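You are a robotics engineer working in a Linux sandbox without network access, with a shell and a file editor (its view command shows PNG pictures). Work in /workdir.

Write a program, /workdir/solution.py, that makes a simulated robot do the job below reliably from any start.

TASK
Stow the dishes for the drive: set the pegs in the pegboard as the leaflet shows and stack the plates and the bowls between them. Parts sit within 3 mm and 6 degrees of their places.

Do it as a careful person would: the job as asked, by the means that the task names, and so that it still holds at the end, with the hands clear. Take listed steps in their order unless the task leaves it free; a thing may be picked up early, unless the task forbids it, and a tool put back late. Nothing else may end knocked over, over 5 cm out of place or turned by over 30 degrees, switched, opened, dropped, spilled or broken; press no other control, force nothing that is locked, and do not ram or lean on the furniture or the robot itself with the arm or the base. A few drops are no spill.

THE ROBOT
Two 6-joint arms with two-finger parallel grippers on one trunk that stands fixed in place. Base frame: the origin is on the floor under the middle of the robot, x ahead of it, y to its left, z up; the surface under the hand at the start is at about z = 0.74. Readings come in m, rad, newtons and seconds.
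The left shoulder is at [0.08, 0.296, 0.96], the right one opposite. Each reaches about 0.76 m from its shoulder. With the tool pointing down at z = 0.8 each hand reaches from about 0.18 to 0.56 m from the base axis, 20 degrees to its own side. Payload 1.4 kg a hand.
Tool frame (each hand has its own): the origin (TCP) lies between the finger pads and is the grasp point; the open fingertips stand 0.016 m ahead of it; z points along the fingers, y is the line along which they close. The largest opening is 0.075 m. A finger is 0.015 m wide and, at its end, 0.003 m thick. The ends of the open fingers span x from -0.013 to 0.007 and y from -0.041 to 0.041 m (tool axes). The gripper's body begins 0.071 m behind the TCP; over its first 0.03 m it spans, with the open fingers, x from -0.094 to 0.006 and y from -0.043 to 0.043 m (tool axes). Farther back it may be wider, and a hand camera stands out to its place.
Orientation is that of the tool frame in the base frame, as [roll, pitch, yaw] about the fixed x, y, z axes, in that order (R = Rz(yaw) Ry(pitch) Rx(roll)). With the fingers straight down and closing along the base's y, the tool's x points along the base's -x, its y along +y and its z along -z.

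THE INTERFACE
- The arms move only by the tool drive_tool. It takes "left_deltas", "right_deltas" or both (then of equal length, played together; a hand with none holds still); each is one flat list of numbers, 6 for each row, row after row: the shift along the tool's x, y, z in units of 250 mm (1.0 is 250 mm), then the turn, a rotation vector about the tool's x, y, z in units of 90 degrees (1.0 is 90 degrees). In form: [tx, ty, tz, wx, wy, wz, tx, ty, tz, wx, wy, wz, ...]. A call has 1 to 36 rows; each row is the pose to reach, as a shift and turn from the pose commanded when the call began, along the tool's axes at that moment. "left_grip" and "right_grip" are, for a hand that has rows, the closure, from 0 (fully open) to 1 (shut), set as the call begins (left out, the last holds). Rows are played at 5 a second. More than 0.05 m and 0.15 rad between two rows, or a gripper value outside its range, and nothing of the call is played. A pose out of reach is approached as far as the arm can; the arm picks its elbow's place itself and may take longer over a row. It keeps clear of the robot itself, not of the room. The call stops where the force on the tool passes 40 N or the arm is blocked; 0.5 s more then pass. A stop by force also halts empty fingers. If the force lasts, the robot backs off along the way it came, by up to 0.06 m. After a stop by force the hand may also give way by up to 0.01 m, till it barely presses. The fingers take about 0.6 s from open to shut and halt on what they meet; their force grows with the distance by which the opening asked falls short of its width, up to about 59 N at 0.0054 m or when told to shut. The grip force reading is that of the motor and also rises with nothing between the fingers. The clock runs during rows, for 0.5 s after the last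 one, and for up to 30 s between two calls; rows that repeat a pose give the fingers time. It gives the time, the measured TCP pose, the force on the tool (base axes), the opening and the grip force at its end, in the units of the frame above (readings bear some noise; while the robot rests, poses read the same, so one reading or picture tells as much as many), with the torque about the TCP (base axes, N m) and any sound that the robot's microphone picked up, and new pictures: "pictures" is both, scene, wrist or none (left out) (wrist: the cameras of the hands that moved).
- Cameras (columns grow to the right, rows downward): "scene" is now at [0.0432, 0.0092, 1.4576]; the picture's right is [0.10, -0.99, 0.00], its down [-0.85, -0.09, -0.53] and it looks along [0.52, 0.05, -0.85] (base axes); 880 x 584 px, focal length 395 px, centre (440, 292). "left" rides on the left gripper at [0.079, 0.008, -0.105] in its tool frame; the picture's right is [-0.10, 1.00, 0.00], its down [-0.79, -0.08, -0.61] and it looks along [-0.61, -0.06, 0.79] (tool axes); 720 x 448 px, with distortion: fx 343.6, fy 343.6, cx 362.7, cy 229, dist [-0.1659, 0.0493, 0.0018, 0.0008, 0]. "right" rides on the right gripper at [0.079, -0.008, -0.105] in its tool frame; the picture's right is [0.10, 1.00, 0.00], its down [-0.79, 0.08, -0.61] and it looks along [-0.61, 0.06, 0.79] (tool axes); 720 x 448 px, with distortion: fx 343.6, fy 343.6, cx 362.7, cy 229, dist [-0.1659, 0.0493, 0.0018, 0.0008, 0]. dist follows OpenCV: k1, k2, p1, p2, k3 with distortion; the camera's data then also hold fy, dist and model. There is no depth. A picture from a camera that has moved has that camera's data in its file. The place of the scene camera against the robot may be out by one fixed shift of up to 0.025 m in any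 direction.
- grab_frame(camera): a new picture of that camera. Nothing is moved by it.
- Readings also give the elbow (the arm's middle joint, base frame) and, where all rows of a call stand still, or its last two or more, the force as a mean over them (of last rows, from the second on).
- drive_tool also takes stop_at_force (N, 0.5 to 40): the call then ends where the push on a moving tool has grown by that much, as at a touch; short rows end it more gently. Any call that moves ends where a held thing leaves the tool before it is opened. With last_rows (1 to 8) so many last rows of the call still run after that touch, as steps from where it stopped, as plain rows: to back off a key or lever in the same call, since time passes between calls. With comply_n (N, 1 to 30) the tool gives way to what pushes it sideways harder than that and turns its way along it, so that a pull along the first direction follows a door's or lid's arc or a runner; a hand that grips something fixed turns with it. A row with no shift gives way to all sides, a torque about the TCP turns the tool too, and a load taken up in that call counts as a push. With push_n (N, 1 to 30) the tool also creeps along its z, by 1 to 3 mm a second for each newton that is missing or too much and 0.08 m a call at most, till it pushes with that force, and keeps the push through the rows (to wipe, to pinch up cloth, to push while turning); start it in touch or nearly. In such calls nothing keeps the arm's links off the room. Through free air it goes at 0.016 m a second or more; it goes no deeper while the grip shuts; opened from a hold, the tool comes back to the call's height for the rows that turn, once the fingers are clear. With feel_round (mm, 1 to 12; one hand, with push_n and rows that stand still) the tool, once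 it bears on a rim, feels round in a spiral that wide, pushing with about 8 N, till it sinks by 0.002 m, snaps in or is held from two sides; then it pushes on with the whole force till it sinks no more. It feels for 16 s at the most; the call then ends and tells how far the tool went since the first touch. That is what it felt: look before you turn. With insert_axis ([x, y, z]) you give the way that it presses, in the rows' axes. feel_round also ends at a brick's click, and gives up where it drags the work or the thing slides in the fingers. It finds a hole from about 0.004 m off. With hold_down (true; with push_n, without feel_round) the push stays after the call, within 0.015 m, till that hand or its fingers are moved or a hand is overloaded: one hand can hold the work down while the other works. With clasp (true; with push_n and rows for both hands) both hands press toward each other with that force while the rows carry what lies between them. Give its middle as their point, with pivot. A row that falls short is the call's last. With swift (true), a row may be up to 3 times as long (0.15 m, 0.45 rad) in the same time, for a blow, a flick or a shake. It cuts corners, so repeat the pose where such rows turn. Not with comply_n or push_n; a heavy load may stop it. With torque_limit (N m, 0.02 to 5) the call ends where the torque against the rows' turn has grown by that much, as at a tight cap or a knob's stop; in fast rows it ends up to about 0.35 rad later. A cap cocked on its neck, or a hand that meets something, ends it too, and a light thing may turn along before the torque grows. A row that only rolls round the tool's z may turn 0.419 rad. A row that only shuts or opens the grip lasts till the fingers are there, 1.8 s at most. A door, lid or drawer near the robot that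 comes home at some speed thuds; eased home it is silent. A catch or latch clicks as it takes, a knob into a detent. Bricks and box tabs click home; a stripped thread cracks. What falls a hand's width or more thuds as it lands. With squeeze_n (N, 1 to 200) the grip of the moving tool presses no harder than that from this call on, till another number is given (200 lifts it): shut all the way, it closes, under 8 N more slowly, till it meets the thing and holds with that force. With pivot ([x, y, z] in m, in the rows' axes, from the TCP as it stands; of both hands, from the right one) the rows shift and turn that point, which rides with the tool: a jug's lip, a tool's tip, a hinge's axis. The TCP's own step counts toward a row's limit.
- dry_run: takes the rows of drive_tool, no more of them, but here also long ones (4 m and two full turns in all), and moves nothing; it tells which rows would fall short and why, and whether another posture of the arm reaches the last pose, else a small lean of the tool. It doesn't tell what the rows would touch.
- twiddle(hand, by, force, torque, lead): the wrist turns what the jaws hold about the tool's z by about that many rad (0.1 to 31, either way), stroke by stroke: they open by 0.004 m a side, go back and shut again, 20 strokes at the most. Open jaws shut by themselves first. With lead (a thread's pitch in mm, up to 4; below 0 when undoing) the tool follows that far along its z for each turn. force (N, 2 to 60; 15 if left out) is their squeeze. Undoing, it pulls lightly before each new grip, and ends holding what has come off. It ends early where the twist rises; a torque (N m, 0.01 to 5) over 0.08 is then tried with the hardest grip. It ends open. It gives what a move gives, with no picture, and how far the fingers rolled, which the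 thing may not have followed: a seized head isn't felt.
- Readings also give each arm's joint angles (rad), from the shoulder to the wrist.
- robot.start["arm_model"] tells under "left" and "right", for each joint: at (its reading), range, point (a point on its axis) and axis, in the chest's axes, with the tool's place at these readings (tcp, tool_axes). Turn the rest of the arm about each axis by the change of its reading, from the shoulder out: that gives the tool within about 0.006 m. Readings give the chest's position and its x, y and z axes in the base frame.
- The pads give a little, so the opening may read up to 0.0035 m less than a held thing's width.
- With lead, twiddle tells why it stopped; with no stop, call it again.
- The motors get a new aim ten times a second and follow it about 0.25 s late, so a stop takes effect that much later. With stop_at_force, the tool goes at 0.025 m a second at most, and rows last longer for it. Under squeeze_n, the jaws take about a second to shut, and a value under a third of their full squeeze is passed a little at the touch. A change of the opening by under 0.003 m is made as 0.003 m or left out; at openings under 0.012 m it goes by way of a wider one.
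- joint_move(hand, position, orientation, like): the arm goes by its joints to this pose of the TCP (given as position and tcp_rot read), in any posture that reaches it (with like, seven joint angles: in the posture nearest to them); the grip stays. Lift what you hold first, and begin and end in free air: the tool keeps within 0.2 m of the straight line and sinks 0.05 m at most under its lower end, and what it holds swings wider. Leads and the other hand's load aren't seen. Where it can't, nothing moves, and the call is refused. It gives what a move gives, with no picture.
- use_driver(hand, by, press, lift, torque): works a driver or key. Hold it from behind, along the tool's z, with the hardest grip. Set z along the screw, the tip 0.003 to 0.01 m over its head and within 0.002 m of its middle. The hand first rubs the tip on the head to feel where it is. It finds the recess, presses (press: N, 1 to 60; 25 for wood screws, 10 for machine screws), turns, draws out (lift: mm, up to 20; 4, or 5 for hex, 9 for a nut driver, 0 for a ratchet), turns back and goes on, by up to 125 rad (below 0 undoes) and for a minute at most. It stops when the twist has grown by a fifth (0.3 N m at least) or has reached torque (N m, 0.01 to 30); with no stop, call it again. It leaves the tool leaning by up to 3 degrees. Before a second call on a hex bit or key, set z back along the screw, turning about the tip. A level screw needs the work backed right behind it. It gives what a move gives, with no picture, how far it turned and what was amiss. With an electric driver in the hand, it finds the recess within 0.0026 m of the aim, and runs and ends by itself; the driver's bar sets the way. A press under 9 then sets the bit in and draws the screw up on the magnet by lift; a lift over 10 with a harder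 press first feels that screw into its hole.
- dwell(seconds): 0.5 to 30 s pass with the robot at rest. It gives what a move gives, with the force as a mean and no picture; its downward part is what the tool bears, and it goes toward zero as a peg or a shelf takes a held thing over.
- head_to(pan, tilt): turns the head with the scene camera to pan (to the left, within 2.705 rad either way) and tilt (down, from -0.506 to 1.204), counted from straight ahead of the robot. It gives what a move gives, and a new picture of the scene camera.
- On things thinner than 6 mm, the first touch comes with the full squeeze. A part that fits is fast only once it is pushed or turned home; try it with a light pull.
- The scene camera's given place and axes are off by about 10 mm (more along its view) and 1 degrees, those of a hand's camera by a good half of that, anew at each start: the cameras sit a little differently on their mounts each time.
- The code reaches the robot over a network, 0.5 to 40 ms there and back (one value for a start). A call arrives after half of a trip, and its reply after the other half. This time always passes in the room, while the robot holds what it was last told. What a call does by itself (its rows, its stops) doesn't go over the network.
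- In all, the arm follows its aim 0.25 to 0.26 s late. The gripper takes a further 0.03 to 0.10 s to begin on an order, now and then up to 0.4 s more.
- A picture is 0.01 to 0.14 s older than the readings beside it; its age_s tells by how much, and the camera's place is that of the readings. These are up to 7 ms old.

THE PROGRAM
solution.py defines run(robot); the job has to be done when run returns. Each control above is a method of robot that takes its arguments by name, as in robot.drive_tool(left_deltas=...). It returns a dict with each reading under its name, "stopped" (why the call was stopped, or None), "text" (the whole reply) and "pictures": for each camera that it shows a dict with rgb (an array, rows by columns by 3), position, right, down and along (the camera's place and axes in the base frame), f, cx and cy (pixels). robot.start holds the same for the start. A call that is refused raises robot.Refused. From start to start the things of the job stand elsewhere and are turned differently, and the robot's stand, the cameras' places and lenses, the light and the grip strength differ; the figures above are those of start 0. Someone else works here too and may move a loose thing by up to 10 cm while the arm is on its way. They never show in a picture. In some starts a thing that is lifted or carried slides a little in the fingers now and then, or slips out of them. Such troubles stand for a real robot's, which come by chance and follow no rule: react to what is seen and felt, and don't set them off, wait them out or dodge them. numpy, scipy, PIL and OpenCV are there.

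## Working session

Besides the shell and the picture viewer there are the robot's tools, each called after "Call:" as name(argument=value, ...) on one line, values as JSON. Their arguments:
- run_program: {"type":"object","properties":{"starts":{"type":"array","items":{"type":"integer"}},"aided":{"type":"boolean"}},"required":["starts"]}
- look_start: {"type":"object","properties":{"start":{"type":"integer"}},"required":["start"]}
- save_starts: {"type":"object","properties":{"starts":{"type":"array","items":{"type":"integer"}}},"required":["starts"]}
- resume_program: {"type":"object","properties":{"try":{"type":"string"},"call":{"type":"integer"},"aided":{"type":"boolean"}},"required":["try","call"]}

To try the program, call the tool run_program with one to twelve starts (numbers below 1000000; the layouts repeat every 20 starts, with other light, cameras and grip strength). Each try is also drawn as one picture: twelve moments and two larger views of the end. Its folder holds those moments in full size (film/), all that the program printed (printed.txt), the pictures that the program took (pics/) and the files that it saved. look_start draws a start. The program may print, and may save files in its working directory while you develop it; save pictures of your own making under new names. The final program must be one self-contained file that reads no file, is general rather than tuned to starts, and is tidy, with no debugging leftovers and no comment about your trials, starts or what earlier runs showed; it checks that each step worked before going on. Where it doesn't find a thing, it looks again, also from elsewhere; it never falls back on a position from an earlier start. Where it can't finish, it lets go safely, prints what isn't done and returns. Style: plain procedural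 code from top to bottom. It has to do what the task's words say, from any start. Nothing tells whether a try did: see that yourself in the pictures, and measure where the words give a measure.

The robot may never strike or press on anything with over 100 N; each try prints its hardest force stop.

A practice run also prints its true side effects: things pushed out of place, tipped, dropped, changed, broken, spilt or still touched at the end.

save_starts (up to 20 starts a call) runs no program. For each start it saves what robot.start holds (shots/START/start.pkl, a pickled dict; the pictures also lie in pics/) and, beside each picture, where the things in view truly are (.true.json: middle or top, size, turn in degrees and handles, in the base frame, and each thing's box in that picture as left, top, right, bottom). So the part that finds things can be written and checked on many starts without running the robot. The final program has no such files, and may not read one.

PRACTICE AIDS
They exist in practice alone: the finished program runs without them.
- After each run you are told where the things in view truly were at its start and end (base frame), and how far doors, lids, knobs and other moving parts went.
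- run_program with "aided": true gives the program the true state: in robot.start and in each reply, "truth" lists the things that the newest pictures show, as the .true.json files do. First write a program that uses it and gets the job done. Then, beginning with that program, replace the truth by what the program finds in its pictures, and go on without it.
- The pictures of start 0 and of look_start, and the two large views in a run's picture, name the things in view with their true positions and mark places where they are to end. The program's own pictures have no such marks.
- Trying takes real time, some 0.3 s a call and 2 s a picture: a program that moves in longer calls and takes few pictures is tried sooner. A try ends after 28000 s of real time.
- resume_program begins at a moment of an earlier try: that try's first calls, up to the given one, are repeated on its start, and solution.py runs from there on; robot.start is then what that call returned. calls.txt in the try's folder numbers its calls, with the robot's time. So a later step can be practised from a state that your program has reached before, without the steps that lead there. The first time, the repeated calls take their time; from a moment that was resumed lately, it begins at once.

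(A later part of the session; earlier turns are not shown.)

```bash
cd /workdir && cat src/00_head.py src/05_geometry.py src/10_kinematics.py src/15_motion.py src/20_cameras.py
```

```text
"""Stow the dishes: set the pegs as the leaflet shows, then stack the plates and bowls between them.

The grid of holes in the pegboard is the yardstick for everything. Each arm calibrates its joints and
its camera against it, and every grasp and placing is guided and checked by the hand's camera.
"""
from itertools import permutations

import cv2
import numpy as np
from scipy.optimize import least_squares

# The kit (m). The board's frame lies in the middle of its top, x away from the red stripe, y to the left.
# A peg's frame lies in its shoulder and a dish's in the middle of its white rim, both with z upward.
TABLE_Z = 0.74
BOARD_Z = 0.754
HOLDER_Z = 0.756
PITCH = 0.04
HOLE_RADIUS = 0.004
ROWS, COLUMNS = 4, 8
STRIPE_EDGES = (-0.086, -0.08)
PEG_RADIUS = 0.01
PIN_LENGTH = 0.011
PEG_LENGTH = {"short": 0.042, "tall": 0.072}
DISH = {
    "plate": {"radius": 0.0714, "height": 0.0298, "nesting": 0.0092, "weight": 1.0, "count": 2, "pegs": "short"},
    "bowl": {"radius": 0.0501, "height": 0.0478, "nesting": 0.01, "weight": 0.5, "count": 3, "pegs": "tall"},
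}
WALL_SLOPE = 0.44
TOLERANCE = (0.003, np.radians(6))

# The leaflet: places as (row from the stripe, column from the right end).
PEG_NODES = {"short": [(3, 7), (3, 4), (0, 7), (0, 4)], "tall": [(3, 2), (2, 0), (1, 3), (0, 1)]}
STACK_NODE = {"plate": (1.5, 5.5), "bowl": (1.5, 1.5)}

# The arms.
JOINTS = [0, 1, 3, 4, 5, 6]
CREEPING = [1, 3, 4]
FRICTION = np.array([0.004, 0.0, 0.011, 0.011, 0.012, 0.013])
LOAD_FRICTION = np.array([0.0, 0.063, 0.02, 0.077, 0.2, 0.0])
DROOP = np.array([0.0, -0.01, -0.013, -0.03, -0.1, 0.0])
CREEP_STRIDE = np.array([0.008, 0.008, 0.008, 0.02, 0.02, 0.02])
STIFFNESS = np.array([80.0, 80.0, 80.0, 10.0, 10.0, 10.0])
HAND_CENTRE = np.array([-0.04, 0.0, -0.12])
HAND_CAMERA = np.array([0.087, 0.0, -0.117])
# The arm's foot and the plate that it stands on, as cylinders (x, y, radius, top) from the arm's base.
TRUNK = np.array([[0.0, 0.0, 0.05, 0.007], [-10.0, 0.0, 10.09, -0.116]])
FULL_OPENING = 0.075
FINGERTIP = np.array([0.0052, 0.002, 0.016])

UP = np.array([0.0, 0.0, 1.0])
OTHER, DARK, WHITE, TABLE, WOOD, BROWN, ORANGE, TEAL = range(8)
COLOUR = {"short": BROWN, "tall": WHITE, "plate": TEAL, "bowl": ORANGE}
NAME = {"short": "short peg", "tall": "tall peg", "plate": "plate", "bowl": "bowl"}
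WOOD_RGB = np.array([170.0, 136.0, 89.0])


class Trouble(Exception):
    """A step did not work out."""


# ---------------------------------------------------------------- geometry

def turn(vector):
    return cv2.Rodrigues(np.array(vector, float))[0]


def turn_vector(matrix):
    axis = np.array([matrix[2, 1] - matrix[1, 2], matrix[0, 2] - matrix[2, 0], matrix[1, 0] - matrix[0, 1]]) / 2
    size = np.linalg.norm(axis)
    return axis * np.arctan2(size, (np.trace(matrix) - 1) / 2) / max(size, 1e-12)


def frame(position=(0, 0, 0), rotation=np.eye(3)):
    pose = np.eye(4)
    pose[:3, :3] = rotation
    pose[:3, 3] = position
    return pose


def nudge(six):
    """The pose made of a shift and a rotation vector."""
    return frame(six[:3], turn(six[3:]))


def invert(pose):
    return frame(-pose[:3, :3].T @ pose[:3, 3], pose[:3, :3].T)


def apply(pose, points):
    return np.asarray(points, float) @ pose[:3, :3].T + pose[:3, 3]


def shifted(pose, shift):
    return frame(pose[:3, 3] + shift, pose[:3, :3])


def unit(vector):
    return vector / np.maximum(np.linalg.norm(vector, axis=-1, keepdims=True), 1e-12)


def tidy_rotation(matrix):
    left, _, right = np.linalg.svd(matrix)
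    return left @ right


def heading(pose):
    return np.arctan2(pose[1, 0], pose[0, 0])


def spin(angle):
    return frame(rotation=turn(angle * UP))


def upright(pose, axis=UP):
    """The pose turned the shortest way until its z lies along the axis."""
    hinge = np.cross(pose[:3, 2], axis)
    return frame(pose[:3, 3], turn(unit(hinge) * np.arctan2(np.linalg.norm(hinge), pose[:3, 2] @ axis)) @ pose[:3, :3])


def lean(pose):
    return np.arccos(np.clip(pose[2, 2], -1, 1))


def apart(pose, other):
    return np.linalg.norm(pose[:2, 3] - other[:2, 3])


def circle(radius, height=0.0, count=36):
    angles = np.arange(count) * 2 * np.pi / count
    return np.c_[radius * np.cos(angles), radius * np.sin(angles), np.full(count, height)]


def hand_pose(position, yaw, tilt, roll=0.0):
    """Fingers down, swung by tilt toward the direction yaw and by roll toward its left."""
    return frame(position, turn(yaw * UP) @ turn([roll, 0, 0]) @ turn([0, -tilt, 0]) @ np.diag([-1.0, 1.0, -1.0]))


def between(start, end, share):
    rotation = start[:3, :3] @ turn(share * turn_vector(start[:3, :3].T @ end[:3, :3]))
    return frame(start[:3, 3] + share * (end[:3, 3] - start[:3, 3]), rotation)


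# ---------------------------------------------------------------- kinematics

def make_arm(robot, name):
    model = robot.start["arm_model"][name]
    chest = np.array(robot.start["chest position"])
    arm = {
        "robot": robot, "name": name, "side": 1 if name == "left" else -1,
        "zero": np.array(model["at"])[JOINTS], "range": np.array(model["range"])[JOINTS],
        "points": np.array(model["point"])[JOINTS] + chest, "axes": unit(np.array(model["axis"])[JOINTS]),
        "tool": frame(model["tcp"] + chest, tidy_rotation(np.array(model["tool_axes"]).T)),
        "trim": np.zeros((2, 6)), "errors": np.zeros(18), "sightings": [], "tips": None,
        "gains": np.ones(3), "held": None, "parked": False, "failed": [],
    }
    arm["range"] += [0.04, -0.04]
    arm["range"][2, 0] = 0.45
    read_arm(arm, robot.start)
    arm["aim"] = arm["q"]
    arm["mount"] = invert(forward(arm, arm["q"])[0]) @ camera_pose(robot.start["pictures"][name])
    return arm


def forward(arm, q):
    """Tool pose and Jacobian at the joint angles q."""
    chain, points, axes = np.eye(4), [], []
    for point, axis, angle in zip(arm["points"], arm["axes"], q - arm["zero"]):
        points.append(apply(chain, point))
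        axes.append(chain[:3, :3] @ axis)
        rotation = turn(axis * angle)
        chain = chain @ frame(point - rotation @ point, rotation)
    pose, axes = chain @ arm["tool"], np.array(axes)
    return pose, np.vstack([np.cross(axes, pose[:3, 3] - np.array(points)).T, axes.T])


def weight_torques(pose, jacobian, point):
    """The torques on the joints of a weight of one newton at a point of the tool."""
    return -jacobian[2] - np.cross(jacobian[3:].T, pose[:3, :3] @ point)[:, 2]


def true_forward(arm, q, errors=None):
    """As forward, with the calibrated errors: joint offsets, sag under gravity and the place of the stand."""
    errors = arm["errors"] if errors is None else errors
    load = weight_torques(*forward(arm, q), HAND_CENTRE)
    sag = np.array([0.0, errors[12], 0.02 + errors[13], 0.1 + errors[14], 0.1 + errors[14], 0.0])
    pose, jacobian = forward(arm, q + errors[:6] + sag * load)
    return shifted(pose, errors[15:18]), jacobian


def pose_error(goal, pose):
    return np.r_[goal[:3, 3] - pose[:3, 3], turn_vector(goal[:3, :3] @ pose[:3, :3].T)]


def inverse(arm, goal, q, model=true_forward):
    """Joint angles for a pose, starting from q, and how far they miss it."""
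    scale = np.array([1, 1, 1, 0.2, 0.2, 0.2])
    for _ in range(25):
        pose, jacobian = model(arm, q)
        miss, jacobian = scale * pose_error(goal, pose), scale[:, None] * jacobian
        if np.linalg.norm(miss) < 5e-5:
            break
        step = np.linalg.solve(jacobian.T @ jacobian + 2e-5 * np.eye(6), jacobian.T @ miss)
        q = np.clip(q + step / max(1.0, np.abs(step).max() / 0.5), *arm["range"].T)
    return q, np.linalg.norm(miss)


def read_arm(arm, reply):
    name = arm["name"]
    roll, pitch, yaw = reply[name + "_tcp_rot"]
    pose = frame(reply[name + "_position"], turn(yaw * UP) @ turn([0, pitch, 0]) @ turn([roll, 0, 0]))
    q = np.array(reply[name + "_joint angles"])[JOINTS]
    reached, jacobian = forward(arm, q)
    scale = np.array([5, 5, 5, 1, 1, 1.0])
    jacobian = scale[:, None] * jacobian
    arm["q"] = q + np.linalg.solve(jacobian.T @ jacobian + np.eye(6), jacobian.T @ (scale * pose_error(pose, reached)))
    arm["opening"] = reply[name + "_gripper_width"]


def tool_pose(arm):
    return true_forward(arm, arm["q"])[0]


def arm_base(arm):
    """The point on the arm's upright first axis at the shoulder's height."""
    return np.r_[arm["points"][0, :2], arm["points"][1, 2]] + arm["errors"][15:18]


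def azimuth(arm, pose):
    x, y = pose[:2, 3] - arm_base(arm)[:2]
    return np.arctan2(y, x)


def point_jacobian(arm, point, q=None):
    """Where a point of the tool is, and how it moves with each joint."""
    pose, jacobian = true_forward(arm, arm["q"] if q is None else q)
    return apply(pose, point), jacobian[:3] + np.cross(jacobian[3:].T, pose[:3, :3] @ point).T


# ---------------------------------------------------------------- motion

def leads(arm, q):
    """How far each joint's aim must lie from it to overcome friction and load: backward (row 0) and forward (row 1)."""
    pose, jacobian = forward(arm, q)
    load = weight_torques(pose, jacobian, HAND_CENTRE)
    middle = DROOP * load
    if arm["held"] and arm["held"]["kind"] in DISH:
        weight = DISH[arm["held"]["kind"]]["weight"]
        middle -= weight * weight_torques(pose, jacobian, arm["held"]["hold"][:3, 3]) / STIFFNESS
    return middle + np.outer([-1, 1], FRICTION + LOAD_FRICTION * np.abs(load))


def dead_band(arm, q):
    """The middle and the half width of the leads at which each joint stays put, as lately felt."""
    back, forth = leads(arm, q) + arm["trim"]
    return (forth + back) / 2, (forth - back) / 2


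def feel_leads(arm, slid):
    """Joints that just slid to a stop trail their aims by exactly their leads."""
    usual = leads(arm, arm["q"])
    limit = 0.3 * (usual[1] - usual[0])
    felt = np.clip(arm["aim"] - arm["q"] - usual, -limit, limit)
    arm["trim"] = np.where(np.outer([-1, 1], slid) > 0.004, felt, arm["trim"])


def play(arm, aims, rest=2, opening=None):
    """Send aims for the joints as rows."""
    name, origin = arm["name"], invert(forward(arm, arm["aim"])[0])
    rows = [np.eye(4)]
    for aim in aims:
        last, pose = rows[-1], origin @ forward(arm, aim)[0]
        gap = pose_error(pose, last)
        count = int(max(np.linalg.norm(gap[:3]) / 0.048, np.linalg.norm(gap[3:]) / 0.145)) + 1
        rows += [between(last, pose, (k + 1) / count) for k in range(count)]
    rows += [rows[-1]] * rest
    grip = {} if opening is None else {name + "_grip": float(1 - opening / FULL_OPENING)}
    arm["parked"] = False
    for first in range(1, len(rows), 36):
        part = [invert(rows[first - 1]) @ row for row in rows[first:first + 36]]
        deltas = [np.r_[row[:3, 3] / 0.25, turn_vector(row[:3, :3]) / (np.pi / 2)] for row in part]
        reply = arm["robot"].drive_tool(**{name + "_deltas": np.ravel(deltas).tolist()}, **grip)
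        read_arm(arm, reply)
        if reply["stopped"] or "out of reach" in reply["text"]:
            arm["aim"] = arm["q"] if reply["stopped"] else np.clip(aims[-1], *arm["q"] + leads(arm, arm["q"]))
            raise Trouble(f"the {name} arm was held up ({reply['stopped'] or 'out of reach'})")
    arm["aim"] = aims[-1]


def drive(arm, path, rest=2, opening=None):
    """Follow joint angles, with each joint's aim led by its dead band."""
    arm["trim"] = np.zeros((2, 6))
    middle, band = dead_band(arm, arm["q"])
    aims, last, way, run_up = [], arm["q"], np.clip((arm["aim"] - arm["q"] - middle) / band, -1, 1), np.zeros(6)
    for q in path:
        step, (middle, band) = q - last, dead_band(arm, q)
        moves = np.abs(step) > 0.0005
        run_up = np.where(moves & (step * run_up < 0), 0.0, run_up) + step
        way = np.where(moves, np.sign(step), way)
        aims.append(q + middle + way * band)
        last = q
    play(arm, aims, rest, opening)
    feel_leads(arm, (run_up + arm["q"] - last) * (np.abs(run_up) > 0.015))


def swing(arm, start, end, share):
    """A pose between two others, on an arc round the arm's base."""
    angles = azimuth(arm, start), azimuth(arm, end)
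    axis = frame(arm_base(arm))
    ends = [spin(-angle) @ invert(axis) @ pose for angle, pose in zip(angles, (start, end))]
    return axis @ spin(angles[0] + share * (angles[1] - angles[0])) @ between(*ends, share)


def move(arm, *legs, **options):
    """Go through legs of (pose, metres per row)."""
    q, pose, path = arm["q"], tool_pose(arm), []
    for goal, stride in legs:
        gap = pose_error(goal, pose)
        count = int(max(np.linalg.norm(gap[:3]) / stride, np.linalg.norm(gap[3:]) / (3.5 * stride))) + 1
        for k in range(count):
            q, miss = inverse(arm, swing(arm, pose, goal, (k + 1) / count), q)
            path.append(q)
        if miss > 0.02:
            raise Trouble(f"a pose is out of the {arm['name']} arm's reach")
        pose = goal
    drive(arm, path, **options)


def easy_aim(arm):
    """An aim near the present one at which no joint moves or presses."""
    middle, band = dead_band(arm, arm["q"])
    limit = band * [0.2, 0.6, 0.2, 0.3, 0.3, 0.3]
    return np.clip(arm["aim"], arm["q"] + middle - limit, arm["q"] + middle + limit)


def creep(arm, step, slack, tries=4, touching=False):
    """Turn the joints by a small step, urging each on till it is within its slack of it."""
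    goal = arm["q"] + step
    for attempt in range(tries):
        q, way, (middle, band) = arm["q"], np.sign(goal - arm["q"]), dead_band(arm, arm["q"])
        moves = (np.abs(goal - q) > slack) & (step != 0)
        if not moves.any():
            return
        urge = np.maximum((arm["aim"] - q - middle) * way + 0.1 * band * (attempt > 0), 0.9 * band)
        aim = np.where(moves, q + middle + way * urge, easy_aim(arm))
        count = int(np.max(np.abs(goal - q) * moves / CREEP_STRIDE)) + 1
        play(arm, [aim + moves * (goal - q) * (k + 1) / count for k in range(count)])
        if not touching:
            feel_leads(arm, arm["q"] - q)


def settle(arm, point, target, within, hold_height=False, **options):
    """Creep with the shoulder and the wrist until a point of the tool is at the target.

    With hold_height the shoulder waits, so that a later turn of it alone takes the point there.
    """
    place, jacobian = point_jacobian(arm, point)
    step = np.zeros(6)
    step[CREEPING] = np.clip(np.linalg.solve(jacobian[:, CREEPING], target - place), -0.1, 0.1)
    step[1] *= not hold_height
    creep(arm, step, within * np.array([1, 2, 1, 1, 1, 1]) / np.linalg.norm(jacobian + 1e-9, axis=0), **options)


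def lower(arm, point, height, **options):
    """Bring a point of the tool to a height, or lightly onto what is in its way, and return where it got to.

    The shoulder alone turns, which keeps the point on a known arc whatever the friction does.
    """
    place, jacobian = point_jacobian(arm, point)
    creep(arm, np.eye(6)[1] * (height - place[2]) / jacobian[2, 1], 0.0025 / abs(jacobian[2, 1]), **options)
    return point_jacobian(arm, point)[0][2]


def press(arm, point, force):
    """Lead the aims so that a point of the tool pushes with a force."""
    torque, (middle, band) = point_jacobian(arm, point)[1].T @ force, dead_band(arm, arm["q"])
    play(arm, [arm["q"] + middle + torque / STIFFNESS + band * np.sign(torque) * [0, 1, 1, 0, 0, 0]])


def set_fingers(arm, opening):
    """Ease the joints, then open or shut the fingers."""
    play(arm, [easy_aim(arm)], rest=1)
    arm["held"] = None
    play(arm, [easy_aim(arm)], rest=3, opening=opening)


# ---------------------------------------------------------------- cameras

def camera_pose(picture):
    return frame(picture["position"], tidy_rotation(np.c_[picture["right"], picture["down"], picture["along"]]))


def make_view(picture, pose, gains, grip=None):
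    lens = np.array([[picture["f"], 0, picture["cx"]], [0, picture.get("fy", picture["f"]), picture["cy"]], [0, 0, 1]])
    rgb = cv2.GaussianBlur((picture["rgb"] * gains).astype(np.float32), (0, 0), 0.6)
    bend = np.array(picture.get("dist", np.zeros(5)), float)
    return {"rgb": rgb, "classes": classify(rgb), "lens": lens, "bend": bend, "pose": pose, "grip": grip}


def hand_view(arm):
    picture = arm["robot"].grab_frame(camera=arm["name"])["pictures"][arm["name"]]
    tool = tool_pose(arm)
    return make_view(picture, tool @ nudge(arm["errors"][6:12]) @ arm["mount"], arm["gains"], tool if arm["held"] else None)


def project(view, points):
    """Pixels of points; those behind the camera land far outside the picture."""
    local = apply(invert(view["pose"]), points)
    flat = local[..., :2] / np.maximum(local[..., 2:], 1e-3)
    x, y = np.moveaxis(np.clip(flat, -5, 5), -1, 0)
    k1, k2, p1, p2, k3 = view["bend"]
    r2 = x * x + y * y
    gain = 1 + r2 * (k1 + r2 * (k2 + r2 * k3))
    u = x * gain + 2 * p1 * x * y + p2 * (r2 + 2 * x * x)
    v = y * gain + 2 * p2 * x * y + p1 * (r2 + 2 * y * y)
    return np.stack([u, v], -1) * np.diag(view["lens"])[:2] + view["lens"][:2, 2]


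def rays(view, pixels):
    pixels = np.asarray(pixels, float).reshape(-1, 1, 2)
    flat = cv2.undistortPointsIter(pixels, view["lens"], view["bend"], None, None, (cv2.TERM_CRITERIA_COUNT, 20, 0))
    return np.c_[flat[:, 0], np.ones(len(flat))] @ view["pose"][:3, :3].T


def on_plane(view, pixels, plane):
    """Where the pixels' rays meet the x-y plane of a frame, in that frame."""
    eye, directions = apply(invert(plane), view["pose"][:3, 3]), rays(view, pixels) @ plane[:3, :3]
    return eye + directions * eye[2] / np.maximum(-directions[:, 2:], 1e-3)


def in_picture(view, pixels, margin=3):
    height, width = view["rgb"].shape[:2]
    return np.all((pixels >= margin) & (pixels <= [width - 1 - margin, height - 1 - margin]), axis=-1)


def sample(image, pixels):
    """Interpolated values of an image at an array of pixels."""
    grid = np.asarray(pixels, np.float32).reshape(-1, pixels.shape[-2], 2)
    values = cv2.remap(image, grid[..., 0], grid[..., 1], cv2.INTER_LINEAR, borderMode=cv2.BORDER_REPLICATE)
    return values.reshape(pixels.shape[:-1] + image.shape[2:])


def classify(rgb):
    """The colour class of white-balanced pixels."""
    red, green, blue = np.moveaxis(rgb + 1, -1, 0)
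    warm, yellow = np.log(red / green), np.log(green / blue)
    lush = yellow - 1.6 * warm
    tests = [(warm < -0.25) & (green > 22), (warm > 0.55) & (red > 85), (warm > 0.22) & (lush < -0.1) & (red < 125),
             (warm > 0.13) & (yellow > 0.28) & (red > 70), (lush > 0.11) & (green > 40), red < 88, warm < 0.2]
    return np.select(tests, [TEAL, ORANGE, BROWN, WOOD, TABLE, DARK, WHITE], OTHER).astype(np.uint8)


def classes_at(view, points):
    """The colour classes in which points show; OTHER outside the picture."""
    pixels = project(view, points)
    inside = in_picture(view, pixels)
    columns, rows = np.moveaxis(np.round(pixels * inside[..., None]).astype(int), -1, 0)
    return np.where(inside, view["classes"][rows, columns], OTHER)
```

```bash
cd /workdir && cat src/25_board.py src/30_shapes.py src/40_plan.py
```

```text
# ---------------------------------------------------------------- the board

def hole_places(nodes):
    nodes = np.asarray(nodes, float)
    return np.concatenate([(nodes - [(ROWS - 1) / 2, (COLUMNS - 1) / 2]) * PITCH, 0 * nodes[..., :1]], -1)


def nearest_nodes(points):
    exact = points[:, :2] / PITCH + [(ROWS - 1) / 2, (COLUMNS - 1) / 2]
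    return np.round(exact), np.linalg.norm(exact - np.round(exact), axis=1) * PITCH


def wooden(rgb):
    """Which colours could be the board's, in light or in shade."""
    red, green, blue = np.moveaxis(rgb, -1, 0)
    return (red > np.maximum(1.35 * blue, 38)) & (np.abs(green / (red + 1) - 0.775) < 0.175)


def find_holes(view, board):
    """Pixels of the dark spots in wood that would be as large as a hole if they lay at the board's height."""
    rgb = view["rgb"]
    span = 41 if view["pose"][2, 3] < 1.25 else 11
    ratio = rgb[..., 0] / np.maximum(cv2.morphologyEx(rgb[..., 0], cv2.MORPH_CLOSE, np.ones((span, span))), 1)
    _, labels, boxes, _ = cv2.connectedComponentsWithStats((ratio < (0.55 if span > 11 else 0.8)).astype(np.uint8))
    wood, spots = wooden(rgb), []
    for label, (x, y, width, height, area) in enumerate(boxes):
        corners = np.array([[x, y], [x + width - 1, y + height - 1]])
        if area < 3 or max(width, height) > span or not in_picture(view, corners, 3).all():
            continue
        window = np.s_[y - 3:y + height + 3, x - 3:x + width + 3]
        spot = (labels[window] == label).astype(np.uint8)
        near = cv2.dilate(spot, np.ones((3, 3))) > 0
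        ring = (cv2.dilate(spot, np.ones((7, 7))) > 0) & ~near
        if wood[window][ring].mean() < 0.93:
            continue
        red = rgb[window][..., 0]
        darkness = np.clip((0.85 - red / np.median(red[ring])) / 0.4, 0, 1) * near
        moments = cv2.moments(darkness.astype(np.float32))
        if moments["m00"] > 1.5:
            spots.append([x - 3 + moments["m10"] / moments["m00"], y - 3 + moments["m01"] / moments["m00"], moments["m00"]])
    if not spots:
        return np.zeros((0, 2))
    spots = np.array(spots)
    middle, across, along = (on_plane(view, spots[:, :2] + step, board) for step in ([0, 0], [1, 0], [0, 1]))
    size = np.sqrt(spots[:, 2] * np.abs(np.cross(across - middle, along - middle)[:, 2]) / np.pi) / HOLE_RADIUS
    return spots[(size > (0.7 if span > 11 else 0.4)) & (size < 1.35), :2]


def fit_holes(view, pixels, nodes, prior, spread):
    """The board's pose near a prior that best explains the holes, and each hole's error in pixels."""
    def misses(x):
        return project(view, apply(prior @ nudge(x * spread), hole_places(nodes))) - pixels
    x = least_squares(lambda x: np.r_[misses(x).ravel() / 0.3, x], np.zeros(6), loss="soft_l1", max_nfev=30).x
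    return prior @ nudge(x * spread), np.linalg.norm(misses(x), axis=1)


def grow_lattice(view, pixels, seed, board, spread):
    """Match holes to an endless grid, outward from one of them."""
    points = on_plane(view, pixels, board)
    board = board @ frame(points[seed] - hole_places(nearest_nodes(points)[0][seed]))
    pose, distance = board, np.linalg.norm(points - points[seed], axis=1)
    for reach, slack in ((1.6, 0.012), (3.0, 0.01), (9.0, 0.008), (9.0, 0.003)):
        nodes, off = nearest_nodes(on_plane(view, pixels, pose))
        used = (distance < reach * PITCH) & (off < slack)
        if used.sum() < 3:
            return pose, nodes[:0], np.inf
        pose, errors = fit_holes(view, pixels[used], nodes[used], board, spread)
    return pose, nodes[used], np.median(errors)


def find_board(view, board, doubt=0.003, tilt_doubt=0.008):
    """The board's pose as this view shows it and the number of holes that vouch for it, or None."""
    pixels = find_holes(view, board)
    if len(pixels) < 4:
        return None, 0
    points = on_plane(view, pixels, board)
    steps = (points[:, None] - points[None]) @ [1, 1j, 0]
    neighbours = np.abs(np.abs(steps) / PITCH - 1) < 0.2
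    if neighbours.sum() >= 12:
        twist = np.angle(np.sum(steps[neighbours] ** 4)) / 4
        board = board @ nudge([0, 0, 0, 0, 0, twist * (abs(twist) > 0.05)])
    spread = np.array([doubt, doubt, 0.4 * tilt_doubt, tilt_doubt, tilt_doubt, 3 * doubt])
    seeds = np.argsort(-neighbours.sum(1), kind="stable")[:6:2]
    pose, nodes, error = max((grow_lattice(view, pixels, seed, board, spread) for seed in seeds), key=lambda fit: len(fit[1]))
    if len(nodes) < 4 or error > 0.6:
        return None, 0
    inside = hole_places(np.mgrid[:ROWS, :COLUMNS].reshape(2, -1).T)
    beside = hole_places([(row, column) for row in range(ROWS) for column in (-1.2, COLUMNS + 0.2)]
                         + [(row, column) for row in (-1.4, ROWS + 0.2) for column in range(COLUMNS)])
    choices = []
    for shift in np.mgrid[-9:10, -9:10].reshape(2, -1).T:
        count = np.all((nodes >= shift) & (nodes < shift + [ROWS, COLUMNS]), axis=1).sum()
        if count < 0.5 * len(nodes):
            continue
        option = pose @ frame(np.r_[shift * PITCH, 0])
        astray = np.sum(classes_at(view, apply(option, inside)) == TABLE) + np.sum(classes_at(view, apply(option, beside)) == WOOD)
        choices.append((count - astray - 30 * np.linalg.norm(option[:2, 3] - board[:2, 3]), count, option))
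    if not choices:
        return None, 0
    _, count, pose = max(choices, key=lambda choice: choice[0])
    return pose, count


def level(pose, height):
    return frame([pose[0, 3], pose[1, 3], height], turn(heading(pose) * UP))


def white_balance(view, board):
    """The gains that give the board's wood its usual colour."""
    pixels = project(view, apply(board, hole_places(np.mgrid[:ROWS - 1, :COLUMNS - 1].reshape(2, -1).T + 0.5)))
    colours = sample(view["rgb"], pixels)[in_picture(view, pixels)]
    return WOOD_RGB / np.median(colours[colours[:, 0] > 0.7 * np.percentile(colours[:, 0], 80)], axis=0)


# ---------------------------------------------------------------- pegs and dishes in pictures

def peg_body(kind):
    length = PEG_LENGTH[kind]
    return np.r_[circle(PEG_RADIUS), circle(PEG_RADIUS, length - 0.007), circle(0.0086, length - 0.0031), circle(0.005, length)]


def across(view, pose, points, reach):
    """Pixels of closed lines on a body, their outward normals, and the picture's colours along them."""
    pixels = project(view, apply(pose, points))
    normals = unit((np.roll(pixels, -1, -2) - np.roll(pixels, 1, -2)) @ [[0, -1], [1, 0]])
    normals *= np.sign(np.sum(normals * (pixels - pixels.mean(-2, keepdims=True)), axis=(-2, -1), keepdims=True))
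    pixels, normals, steps = pixels.reshape(-1, 2), normals.reshape(-1, 2), np.arange(-2 * reach, 2 * reach + 1) / 2
    return pixels, normals, steps, sample(view["rgb"], pixels[:, None] + steps[:, None] * normals[:, None])


def best_steps(score, steps):
    """Where each row of scores peaks, finer than a step, and how high."""
    rows, best = np.arange(len(score)), np.clip(score.argmax(1), 1, len(steps) - 2)
    before, peak, after = (score[rows, best + k] for k in (-1, 0, 1))
    return steps[best] + np.clip(0.25 * (after - before) / np.maximum(2 * peak - before - after, 1e-6), -0.5, 0.5), peak


def trace_peg(view, pose, kind, reach):
    """Points on a peg's outline, the normals there, the edges that the picture shows for them and their weights."""
    body = peg_body(kind)
    local = apply(invert(view["pose"]) @ pose, body)
    flat = (local[:, :2] / local[:, 2:]).astype(np.float32)
    hull = cv2.convexHull(flat, returnPoints=False)[:, 0]
    hull = np.r_[hull, hull[0]]
    run = np.r_[0, np.cumsum(np.linalg.norm(np.diff(flat[hull], axis=0), axis=1))]
    points = np.transpose([np.interp(np.arange(120) * run[-1] / 120, run, axis) for axis in body[hull].T])
    pixels, normals, steps, colours = across(view, pose, points, reach + 4)
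    classes = classify(cv2.blur(colours, (3, 3)))
    hidden, dim = np.zeros(len(points), bool), np.full((len(points), 1), kind == "short")
    if view["grip"] is not None:
        # The pads cover a held peg's sides, and its head mirrors the dark fingers.
        _, aside, ahead = apply(invert(view["grip"]) @ pose, points).T
        hidden = (ahead < FINGERTIP[2] + 0.006) & (np.abs(aside) > 0.007)
        dim |= points[:, 2:] > PEG_LENGTH[kind] - 0.008
    own = ((classes == COLOUR[kind]) | dim & np.isin(classes, (DARK, BROWN))).astype(float)
    rise = colours[:, 9:-7] - colours[:, 7:-9]
    change = np.where(dim, 0.6 * rise.sum(2), np.linalg.norm(rise, axis=2))
    inside, outside = (own[:, :-16] + own[:, 3:-13]) / 2, (own[:, 13:-3] + own[:, 16:]) / 2
    steps = steps[8:-8]
    gate = cv2.blur(inside * (1 - 0.4 * outside), (7, 1)) * np.exp(-0.5 * (steps / reach) ** 2)
    rows, best = np.arange(len(gate)), (change * gate).argmax(1)
    near = np.abs(steps - steps[best, None]) <= 1.5
    light = colours ** 2
    offsets = best_steps(np.linalg.norm(light[:, 9:-7] - light[:, 7:-9], axis=2) * near, steps)[0]
    weights = np.clip(change[rows, best] / 20, 0, 1) * (gate[rows, best] > 0.3) * in_picture(view, pixels) * ~hidden
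    return points, normals, pixels + offsets[:, None] * normals, weights


def trace_rim(view, pose, kind, reach):
    """As trace_peg, for the white line round a dish."""
    points = circle(DISH[kind]["radius"], count=120)
    pixels, normals, steps, colours = across(view, pose, points, reach + 6)
    blue, own = colours.min(2), cv2.dilate((classify(colours) == COLOUR[kind]).astype(np.uint8), np.ones((1, 5)))
    ridge = cv2.blur(blue, (3, 1))[:, 12:-12] - np.maximum(blue[:, 4:-20], blue[:, 20:-4])
    steps = steps[12:-12]
    gate = np.maximum(own[:, 3:-21], 0.7 * own[:, 21:-3]) * np.exp(-0.5 * (steps / reach) ** 2)
    rows, best = np.arange(len(gate)), (ridge * gate).argmax(1)
    crest = np.clip(blue[:, 12:-12] - (blue[rows, best + 12] - 0.6 * ridge[rows, best])[:, None], 1e-6, None)
    crest *= np.abs(steps - steps[best, None]) <= 3
    offsets = crest @ steps / crest.sum(1)
    weights = np.clip((ridge * (gate > 0))[rows, best] / 30, 0, 1) * in_picture(view, pixels)
    return points, normals, pixels + offsets[:, None] * normals, weights


def trace_board(view, pose, _, reach):
    """As trace_peg, for the board's holes and for its stripe, which is taken in pieces."""
    holes = hole_places(np.mgrid[:ROWS, :COLUMNS].reshape(2, -1).T)[:, None] + circle(HOLE_RADIUS, count=12)
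    piece = np.array([(x, way * y, 0) for x, way in zip(STRIPE_EDGES, (1, -1)) for y in np.linspace(-0.02, 0.02, 6)])
    lines = np.r_[holes, [piece + [0, y, 0] for y in np.linspace(-0.12, 0.12, 7)]]
    pixels, normals, steps, colours = across(view, pose, lines, reach + 3)
    green, steps = colours[..., 1] + 3, steps[6:-6]
    contrast = np.log(green[:, 10:-2] / green[:, 2:-10]) * wooden(colours[:, 12:])
    rows, best = np.arange(len(green)), (contrast * np.exp(-0.5 * (steps / reach) ** 2)).argmax(1)
    near = np.abs(steps - steps[best, None]) <= 2
    offsets = best_steps((green[:, 7:-5] - green[:, 5:-7]) * near, steps)[0]
    weights = (np.clip(contrast[rows, best] / 0.4 - 0.5, 0, 1) * in_picture(view, pixels)).reshape(-1, 12)
    weights[len(holes):, [0, 5, 6, 11]] = 0
    weights *= weights.sum(1, keepdims=True) > 5
    return lines.reshape(-1, 3), normals, pixels + offsets[:, None] * normals, weights.ravel()


def fit_body(view, kind, start, prior, spread, reaches=(8, 4, 2, 2), pegs=()):
    """Refine a body's pose from its edges and those of pegs set in it. Returns the pose and the share that agrees."""
    trace = trace_peg if kind in PEG_LENGTH else trace_rim if kind in DISH else trace_board
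    pose = start
    for reach in reaches:
        traces = [trace(view, pose, kind, reach)]
        for spot, peg in pegs:
            points, normals, edges, weights = trace_peg({**view, "grip": None}, pose @ frame(spot), peg, reach)
            traces.append((points + spot, normals, edges, 0.3 * weights))
        points, normals, edges, weights = map(np.concatenate, zip(*traces))

        def misses(pose):
            return np.sum((project(view, apply(pose, points)) - edges) * normals, axis=1)

        for softness in (1.0, 0.5, 0.25):
            miss, off = misses(pose), pose_error(invert(prior) @ pose, np.eye(4))
            slopes = np.transpose([misses(prior @ nudge(off + 1e-5 * step)) - miss for step in np.eye(6)]) / 1e-5 * spread
            trust = weights / (1 + (miss / (softness * reach)) ** 2) ** 2
            step = np.linalg.solve(slopes.T @ (trust[:, None] * slopes) + np.eye(6), -slopes.T @ (trust * miss) - off / spread)
            pose = prior @ nudge(off + step * spread)
    return pose, np.mean((np.abs(misses(pose)) < 1) & (weights > 0.25))


def track_board(view, board, placed):
    """The board's pose where it is known to within some millimetres, from however little of it and its pegs shows."""
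    spread = np.array([0.003, 0.003, 0.001, 0.004, 0.004, 0.005])
    pegs = [(spot, kind) for spot, kind in placed.items() if kind in PEG_LENGTH
            and in_picture(view, project(view, apply(board, spot + 0.03 * UP)))]
    starts = [board] + [board @ frame(shift) for shift in circle(0.005, count=6)]
    return max((fit_body(view, "board", start, board, spread, (6, 3, 2), pegs) for start in starts), key=lambda fit: fit[1])[0]


def peg_scores(view, kind, feet, axes):
    """How well pegs with these shoulders and axes would fill patches of their colour, and no more."""
    feet, axes = np.broadcast_arrays(feet[:, None], axes[..., None, :])
    sight = unit(feet + 0.02 * axes - view["pose"][:3, 3])
    side = unit(np.cross(axes, sight))
    along = np.cross(sight, side)

    def share(marks):
        run, wide, beyond = np.array(marks).T[..., None]
        points = feet + (0.003 + run * (PEG_LENGTH[kind] - 0.011)) * axes + PEG_RADIUS * (wide * side + beyond * along)
        return np.mean(classes_at(view, points) == COLOUR[kind], axis=1)

    runs = np.linspace(0, 1, 4)
    inside = [(run, wide, 0) for run in runs for wide in (-0.6, 0, 0.6)] + 3 * [(0, 0, -0.45), (1, 0, 0.55)]
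    outside = [(run, wide, 0) for run in runs for wide in (-1.45, 1.45)] + 3 * [(0, 0, -1.4), (1, 0, 1.45)]
    return share(inside) - share(outside)


def dish_scores(view, kind, centres):
    """How well level dishes with their rims round these centres would fill patches of their colour, and no more."""
    def share(*radii):
        ring = np.concatenate([circle(radius * DISH[kind]["radius"], count=16) for radius in radii])
        return np.mean(classes_at(view, centres[:, None] + ring) == COLOUR[kind], axis=1)
    return share(0.4, 0.7, 0.88) - share(1.12, 1.3)


def find_upright(view, kind, middle, reach):
    """Poses of the upright things of a kind within reach of a point at their own height, the likeliest first."""
    step = 0.002 if kind in PEG_LENGTH else 0.004
    places = middle + np.mgrid[-reach[0]:reach[0]:step, -reach[1]:reach[1]:step, :1].reshape(3, -1).T
    if kind in PEG_LENGTH:
        places = places[classes_at(view, places + PEG_LENGTH[kind] / 2 * UP) == COLOUR[kind]]
        scores, width = peg_scores(view, kind, places, UP), 2 * PEG_RADIUS
    else:
        places = places[np.any(classes_at(view, places[:, None] + circle(0.025, count=4)) == COLOUR[kind], axis=1)]
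        scores, width = dish_scores(view, kind, places), 1.5 * DISH[kind]["radius"]
    found, reaches = [], (8, 4, 2, 2) if view["pose"][2, 3] < 1.25 else (3, 2, 1)
    while len(scores) and scores.max() > 0.4 and len(found) < 12:
        distance = np.linalg.norm(places - places[scores.argmax()], axis=1)
        guess = frame(places[(distance < width / 3) & (scores > scores.max() - 0.05)].mean(0))
        pose, agreement = fit_body(view, kind, guess, guess, np.array([0.01, 0.01, 0.002, 0.01, 0.01, 1e-4]), reaches)
        found.append((scores.max() + agreement, agreement, pose))
        scores[distance < width] = 0
    return [pose for _, agreement, pose in sorted(found, key=lambda find: -find[0]) if agreement > 0.35]


# ---------------------------------------------------------------- planning

def hand_points(*openings):
    """The hand as balls (x, y, z, radius) in the tool frame, with the fingers at each of the openings."""
    balls = [(*HAND_CAMERA, 0.024), (0.05, 0, -0.117, 0.018), (0.01, 0, -0.117, 0.02)]
    balls += [(-0.044, 0, z, 0.04) for z in (-0.11, -0.14, -0.17, -0.2)]
    balls += [(x, y, z, 0.006) for x in np.linspace(-0.09, 0.003, 6) for y in np.linspace(-0.048, 0.048, 6) for z in (-0.072, -0.1)]
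    for z in (0.016, 0.008, 0.0, -0.01, -0.02, -0.03, -0.04, -0.055):
        edge = np.interp(-z, [-0.016, 0.04, 0.055], [-0.008, -0.06, -0.094])
        thickness = np.interp(-z, [-0.016, 0.005, 0.015, 0.055], [0.003, 0.006, 0.01, 0.025])
        sides = [opening / 2 for opening in openings] + [max(openings) / 2 + thickness]
        balls += [(x, way * side, z, 0) for way in (-1, 1) for side in sides for x in np.linspace(edge, 0.005, int(2 + (0.005 - edge) / 0.014))]
    return np.array(balls)


def thing_points(kind):
    """A peg or a dish as balls in its own frame."""
    if kind in PEG_LENGTH:
        return np.array([(0, 0, z, PEG_RADIUS) for z in np.linspace(0, PEG_LENGTH[kind] - PEG_RADIUS, 5)])
    dish = DISH[kind]
    foot = dish["radius"] - (dish["height"] - 0.008) * np.tan(WALL_SLOPE)
    points = np.r_[circle(dish["radius"], 0, 24), circle(foot, -dish["height"], 24), circle(foot / 2, -dish["height"], 8)]
    return np.c_[points, np.zeros(len(points))]


def free_spots(kit, kind):
    """Where things of a kind are still to go, in the board's frame; dishes from the bottom up."""
    if kind in PEG_LENGTH:
        spots = hole_places(PEG_NODES[kind])
    else:
        heights = DISH[kind]["height"] + DISH[kind]["nesting"] * np.arange(DISH[kind]["count"])
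        spots = hole_places(STACK_NODE[kind]) + np.outer(heights, UP)
    return [spot for spot in map(tuple, spots) if spot not in kit["placed"]]


def standing(kit):
    """All that stands about, as things with a kind and a pose."""
    return kit["loose"] + [{"kind": kind, "pose": kit["board"] @ frame(spot)} for spot, kind in kit["placed"].items()]


def obstacles(things):
    """Things as upright cylinders (x, y, radius, top)."""
    cylinders = [(0, 0, 0, 0)]
    for thing in things:
        kind, pose = thing["kind"], thing["pose"]
        if kind in PEG_LENGTH:
            ends = apply(pose, [[0, 0, 0.005], [0, 0, PEG_LENGTH[kind] - 0.014]])
            cylinders += [(x, y, PEG_RADIUS, z + PEG_RADIUS) for x, y, z in ends]
        else:
            cylinders.append((*pose[:2, 3], DISH[kind]["radius"], pose[2, 3] + DISH[kind]["radius"] * np.sin(lean(pose))))
    return np.array(cylinders)


def clearance(pose, balls, cylinders):
    points = apply(pose, balls[:, :3])[:, None]
    beside = np.hypot(points[..., 0] - cylinders[:, 0], points[..., 1] - cylinders[:, 1]) - cylinders[:, 2]
    above = points[..., 2] - cylinders[:, 3]
    gaps = np.hypot(np.maximum(beside, 0), np.maximum(above, 0)) + np.minimum(np.maximum(beside, above), 0)
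    return (gaps.min(1) - balls[:, 3]).min()


def strain(arm, pose):
    """How awkward a pose of the tool is for the arm; infinite where it cannot take it."""
    wrist = apply(pose, [-0.044, 0, -0.166]) - arm_base(arm)
    axes = turn(-np.arctan2(wrist[1], wrist[0]) * UP) @ pose[:3, :3]
    dip, sway = np.arctan2(-axes[2, 2], axes[0, 2]), np.arcsin(axes[1, 2])
    roll = np.arctan2(axes[1, 0], axes[1, 1])
    out, rise = np.hypot(*wrist[:2]) - 0.02 - 0.074 * np.cos(dip), wrist[2] + 0.074 * np.sin(dip)
    stretch = np.hypot(out, rise)
    if stretch > 0.512 or abs(sway) > 1.2 or abs(roll) > 1.9 or out < 0.08:
        return np.inf
    bend = dip + np.arctan2(rise, out) - np.arccos(stretch / 0.516) + 0.24
    room = clearance(shifted(pose, -arm_base(arm)), np.array([[*HAND_CAMERA, 0.035]]), TRUNK)
    if abs(bend) > 1.43 or room < 0.012:
        return np.inf
    near_limits = np.maximum([(stretch - 0.445) / 0.018, (0.04 - room) / 0.012, (bend - 1.25) / 0.12, (abs(roll) - 1.6) / 0.2], 0)
    return near_limits @ near_limits + (sway / 0.5) ** 2 + (roll / 1.1) ** 2


def grips(kind):
    """Ways to hold a thing: its pose in the tool frame, the room needed by the hand and its camera's view, and a cost."""
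    found, in_sight = [], np.zeros((0, 3))
    if kind in PEG_LENGTH:
        opening, depth = (0.031, 0.017) if kind == "short" else (0.032, 0.023)
        in_sight = np.array([[-0.04, 0, 0.02], [0.04, 0, 0.02]])
        for tilt in np.radians(np.arange(5, 60, 5)):
            hand = hand_pose([0, 0, PEG_LENGTH[kind] - depth], 0, tilt) @ frame([0.001, 0, -0.011])
            found.append({"hold": invert(hand), "cost": ((tilt - 0.35) / 0.3) ** 2})
    else:
        opening = 0.034
        for side in (-1, 1):
            for tilt in np.radians([0, 10, 20, 30, 40]):
                wall = hand_pose([0, -side * DISH[kind]["radius"], 0], 0, 0, side * WALL_SLOPE)
                hand = wall @ frame([0.005, 0, 0.011], turn([0, -tilt, 0])) @ frame(-FINGERTIP * [1, 0, 1])
                found.append({"hold": invert(hand), "cost": ((tilt - 0.15) / 0.3) ** 2})
    for grip in found:
        view = np.c_[apply(grip["hold"], in_sight), np.full(len(in_sight), 0.012)]
        grip.update(kind=kind, opening=opening, balls=np.r_[hand_points(opening, 0.018 if kind in PEG_LENGTH else 0.008), view])
    return found


def alike(pose, other):
    return apart(pose, other) < 0.025 and np.linalg.norm(pose_error(pose, other)[3:]) < 0.25


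def best_hold(arm, kit, grip, place, cylinders):
    """The cheapest way for a grip to hold a thing at a place: the cost, and the thing's frame turned to suit it."""
    best = np.inf, None
    for yaw in np.arange(0, 2 * np.pi, np.pi / 20):
        pose = place @ spin(yaw) @ invert(grip["hold"])
        cost = strain(arm, pose) + 2 * sum(alike(pose, failed) for failed in arm["failed"])
        if cost >= best[0]:
            continue
        points = apply(pose, grip["balls"][:, :3])
        gap = min(clearance(pose, grip["balls"], cylinders), (points[:, 2] - grip["balls"][:, 3]).min() - BOARD_Z + 0.008)
        outside = max(points[:, 0].max() - kit["bounds"][0], points[:, 1].max() - kit["bounds"][1], kit["bounds"][2] - points[:, 1].min(), 0)
        cost += (max(0.007 - gap, 0) / 0.004) ** 2 + (outside / 0.02) ** 2
        if gap > -0.004 and cost < best[0]:
            best = cost, place @ spin(yaw)
    return best


def ways_to_put(kit, arm, grip, spots):
    """The best hold at each of the spots, with those before it already filled."""
    places = [kit["board"] @ frame(spot) for spot in spots]
    things = [thing for thing in standing(kit) if all(apart(thing["pose"], place) > 0.015 for place in places)]
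    things += [{"kind": grip["kind"], "pose": place} for place in places]
    sight = np.c_[np.linspace(arm["mount"][:3, 3], grip["hold"][:3, 3], 8)[1:5], np.full(4, 0.008)]
    grip = {**grip, "balls": np.r_[grip["balls"], sight]} if grip["kind"] in PEG_LENGTH else grip
    return [best_hold(arm, kit, grip, place, obstacles(things[:p - len(places)])) for p, place in enumerate(places)]


def plan(kit, arms, kind, spots):
    """Share the loose things of a kind among the spots, and return the first transfer."""
    things, ways = [thing for thing in kit["loose"] if thing["kind"] == kind], {}
    in_the_way = [([thing], [spot]) for thing in things for spot in spots if apart(thing["pose"], kit["board"] @ frame(spot)) < 0.015]
    things, spots = in_the_way[0] if in_the_way else (things, spots)
    others = [obstacles(other for other in standing(kit) if other is not thing) for thing in things]
    for arm in arms:
        for grip in grips(kind):
            takes = [best_hold(arm, kit, grip, thing["pose"], cylinders) for thing, cylinders in zip(things, others)]
            for p, (put_cost, put) in enumerate(ways_to_put(kit, arm, grip, spots)):
                for t, (take_cost, take) in enumerate(takes):
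                    cost = min(grip["cost"] + take_cost + put_cost + 0.5 * arm["parked"], 100)
                    if (t, p) not in ways or cost < ways[t, p]["cost"]:
                        ways[t, p] = {"cost": cost, "arm": arm, "grip": grip, "thing": things[t], "take": take, "put": put, "spot": spots[p]}
    orders = permutations(range(max(len(things), len(spots))))
    shares = [[ways[t, p] for p, t in enumerate(order) if (t, p) in ways] for order in orders]
    share = [way for way in min(shares, key=lambda share: sum(way["cost"] for way in share)) if way["cost"] < 100]
    if not share:
        raise Trouble(f"no {NAME[kind]} was found within reach")
    return share[0]


def plan_put(kit, arm, spots):
    """Where and how to put the thing that the arm already holds."""
    (_, put), spot = min(((ways_to_put(kit, arm, arm["held"], [spot])[0], spot) for spot in spots), key=lambda option: option[0][0])
    if put is None:
        raise Trouble(f"the {NAME[arm['held']['kind']]} cannot be brought to its place")
    return {"arm": arm, "put": put, "spot": spot}
```

```bash
cd /workdir && cat src/50_travel.py src/55_survey.py src/60_calibration.py
```

```text
# ---------------------------------------------------------------- travel

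def travel(kit, arm, goal, opening=None):
    """Rise, cross at the lowest height that clears everything, and come down to the goal."""
    start, balls, cylinders = tool_pose(arm), hand_points(max(arm["opening"], opening or 0)), obstacles(standing(kit))
    height = min(start[2, 3], goal[2, 3] + 0.05)
    if arm["held"]:
        load = thing_points(arm["held"]["kind"])
        balls = np.r_[balls, np.c_[apply(arm["held"]["hold"], load[:, :3]), load[:, 3]]]
    while True:
        ends = [shifted(pose, max(height - pose[2, 3], 0) * UP) for pose in (start, goal)]
        poses = [swing(arm, *ends, share) for share in np.linspace(0, 1, 20)]
        if height > 0.98 or all(clearance(pose, balls, cylinders) > 0.02 for pose in poses):
            break
        height += 0.008
    move(arm, (ends[0], 0.012), (ends[1], 0.03), opening=opening)
    move(arm, (goal, 0.012), rest=3)


def park(kit, arm):
    """Draw the arm back to its own side, out of the other's way and out of the scene camera's view."""
    if not arm["parked"]:
        pose = tool_pose(arm)
        goal = hand_pose(arm_base(arm) * [1, 1, 0] + [0.12, 0.094 * arm["side"], 1.0], 0.65 * arm["side"], 0)
        move(arm, (shifted(pose, np.clip(0.92 - pose[2, 3], 0, 0.08) * UP), 0.02), (goal, 0.04))
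        arm["parked"] = True


# ---------------------------------------------------------------- the survey

def scene_views(kit):
    """Views of the scene camera: first as the head stands, then with the head turned this way and that."""
    robot = kit["robot"]
    pan, tilt = robot.start["head pan, tilt"]
    for aside, down in ((None, None), (0.3, -0.1), (-0.3, -0.1), (0, -0.3), (0, 0)):
        if aside is not None:
            robot.head_to(pan=pan + aside, tilt=tilt + down)
        picture = robot.grab_frame(camera="scene")["pictures"]["scene"]
        yield make_view(picture, camera_pose(picture) @ kit["scene_fix"], kit["gains"])


def first_look(kit):
    """Find the board, and correct the scene camera's colours and its pose so that the board lies level on the table."""
    for view in scene_views(kit):
        seen, count = find_board(view, frame([0.55, 0.05, BOARD_Z]), 0.05, 0.02)
        if count >= 29:
            kit["board"] = level(seen, BOARD_Z)
            kit["scene_fix"] = kit["scene_fix"] @ invert(view["pose"]) @ kit["board"] @ invert(seen) @ view["pose"]
            kit["gains"] = kit["gains"] * white_balance(view, seen)
            return
    raise Trouble("the pegboard was not found")


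def find_loose(kit, view, kind):
    """The things of a kind that stand in the holder or on the table."""
    if kind in PEG_LENGTH:
        found = find_upright(view, kind, np.r_[kit["board"][:2, 3] - [0.14, 0], HOLDER_Z], (0.23, 0.35))
    else:
        found = find_upright(view, kind, np.r_[kit["board"][:2, 3] - [0.08, 0], TABLE_Z + DISH[kind]["height"]], (0.3, 0.56))
    placed = [kit["board"] @ frame(spot) for spot, other in kit["placed"].items() if other == kind]
    return [{"kind": kind, "pose": pose} for pose in found if all(apart(pose, other) > 0.025 for other in placed)]


def survey(kit, arms):
    """Find the board and the things that are neither in their places nor in a hand."""
    held = [arm["held"]["kind"] for arm in arms if arm["held"]]
    wanted = {kind: len(free_spots(kit, kind)) - held.count(kind) for kind in COLOUR}
    kit["loose"] = []
    for view in scene_views(kit):
        seen, count = find_board(view, kit["board"], 0.01, 0.003)
        if count >= 8 and apart(seen, kit["board"]) > 0.006:
            kit["board"] = level(seen, BOARD_Z)
        found = [thing for kind in COLOUR for thing in find_loose(kit, view, kind)[:wanted[kind]]]
        kit["loose"] = max(kit["loose"], found, key=len)
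        if len(found) == sum(wanted.values()):
            break
    sides = [kit["board"][1, 3] + way for way in (0.25, -0.25)] + [thing["pose"][1, 3] for thing in kit["loose"]]
    kit["bounds"] = kit["board"][0, 3] + 0.18, max(sides) + 0.1, min(sides) - 0.06


# ---------------------------------------------------------------- calibration

def fingertip_places(opening):
    return np.array([FINGERTIP * [1, side, 1] + [0, side * opening / 2, 0] for side in (-1, 1)])


def find_fingertips(arm, views):
    """Pixels of the two open fingertips: the ends of what is dark in all the views."""
    brightest = np.max([view["rgb"][..., 0] for view in views], axis=0)
    tips = []
    for guess in project({**views[0], "pose": arm["mount"]}, fingertip_places(FULL_OPENING)):
        left, top = np.round(guess).astype(int) - 36
        window = cv2.resize(brightest[top:top + 72, left:left + 72], None, fx=4, fy=4, interpolation=cv2.INTER_LINEAR)
        dark, light = np.percentile(window, [3, 50])
        _, labels, boxes, _ = cv2.connectedComponentsWithStats((window < 0.6 * dark + 0.4 * light).astype(np.uint8))
        rows, columns = np.nonzero(labels == 1 + np.argmax(boxes[1:, 4]))
        end = rows < rows.min() + 12
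        tips.append([left + (columns[end].mean() - 1.5) / 4, top + (rows.min() - 2) / 4])
    return np.array(tips)


def refit_arm(arm, view):
    """Fit the arm's errors to its sightings of the board and of its own fingertips. Returns the worst miss."""
    spread = np.r_[[0.03, 0.015, 0.015, 0.035, 0.03, 0.035], [0.005] * 3, [0.008] * 3, [0.01, 0.015, 0.03], [0.02, 0.02, 0.003]]

    def misses(errors):
        mount = nudge(errors[6:12]) @ arm["mount"]
        return np.array([pose_error(true_forward(arm, q, errors)[0] @ mount @ seen, board) * [1, 1, 1, 0.25, 0.25, 0.25]
                         for q, seen, board in arm["sightings"]])

    def residuals(x):
        tips = np.zeros(0)
        if arm["tips"] is not None:
            mount = nudge((x * spread)[6:12]) @ arm["mount"]
            tips = project({**view, "pose": mount}, fingertip_places(FULL_OPENING)) - arm["tips"]
        return np.r_[misses(x * spread).ravel() / 0.001, tips.ravel() / 0.7, x]

    arm["errors"] = least_squares(residuals, arm["errors"] / spread, max_nfev=12).x * spread
    return np.linalg.norm(misses(arm["errors"]), axis=1).max()


def looking_pose(arm, target, height, yaw, tilt, roll=0.0):
    """A pose within reach from which the hand's camera sees the target above the fingers."""
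    for more in np.arange(0, 0.8, 0.05):
        pose = hand_pose([0, 0, height], azimuth(arm, target) + yaw * arm["side"], tilt + more, roll * arm["side"])
        camera = pose @ arm["mount"]
        ray = camera[:3, :3] @ [0, -0.3, 1]
        pose = shifted(pose, target[:3, 3] - camera[:3, 3] - ray * (target[2, 3] - camera[2, 3]) / ray[2])
        if strain(arm, pose) < 3:
            break
    return pose


def calibrate(kit, arm):
    """Look at the board in several postures and fit the arm's errors to what the hand's camera sees."""
    board, views = kit["board"], []
    arm["sightings"], arm["tips"] = [], None
    for posture in ((0.95, 0, 0.15, 0), (0.91, 0.8, 0.1, -0.2), (0.89, 0.1, 0.5, 0), (0.9, -0.8, 0.1, 0.2), (0.89, -0.2, -0.05, -0.25)):
        move(arm, (looking_pose(arm, board @ frame([0, 0.04 * arm["side"], 0]), *posture), 0.035), rest=6, opening=FULL_OPENING)
        view = hand_view(arm)
        seen, count = find_board(view, board, 0.03, 0.05)
        views.append(view)
        if count >= 10:
            if not arm["sightings"]:
                arm["gains"] = arm["gains"] * white_balance(view, seen)
            arm["sightings"].append((arm["q"], invert(view["pose"]) @ seen, board))
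            refit_arm(arm, view)
    arm["tips"] = find_fingertips(arm, views)
    if len(arm["sightings"]) < 3 or refit_arm(arm, view) > 0.008:
        raise Trouble(f"the {arm['name']} arm could not be calibrated")
```

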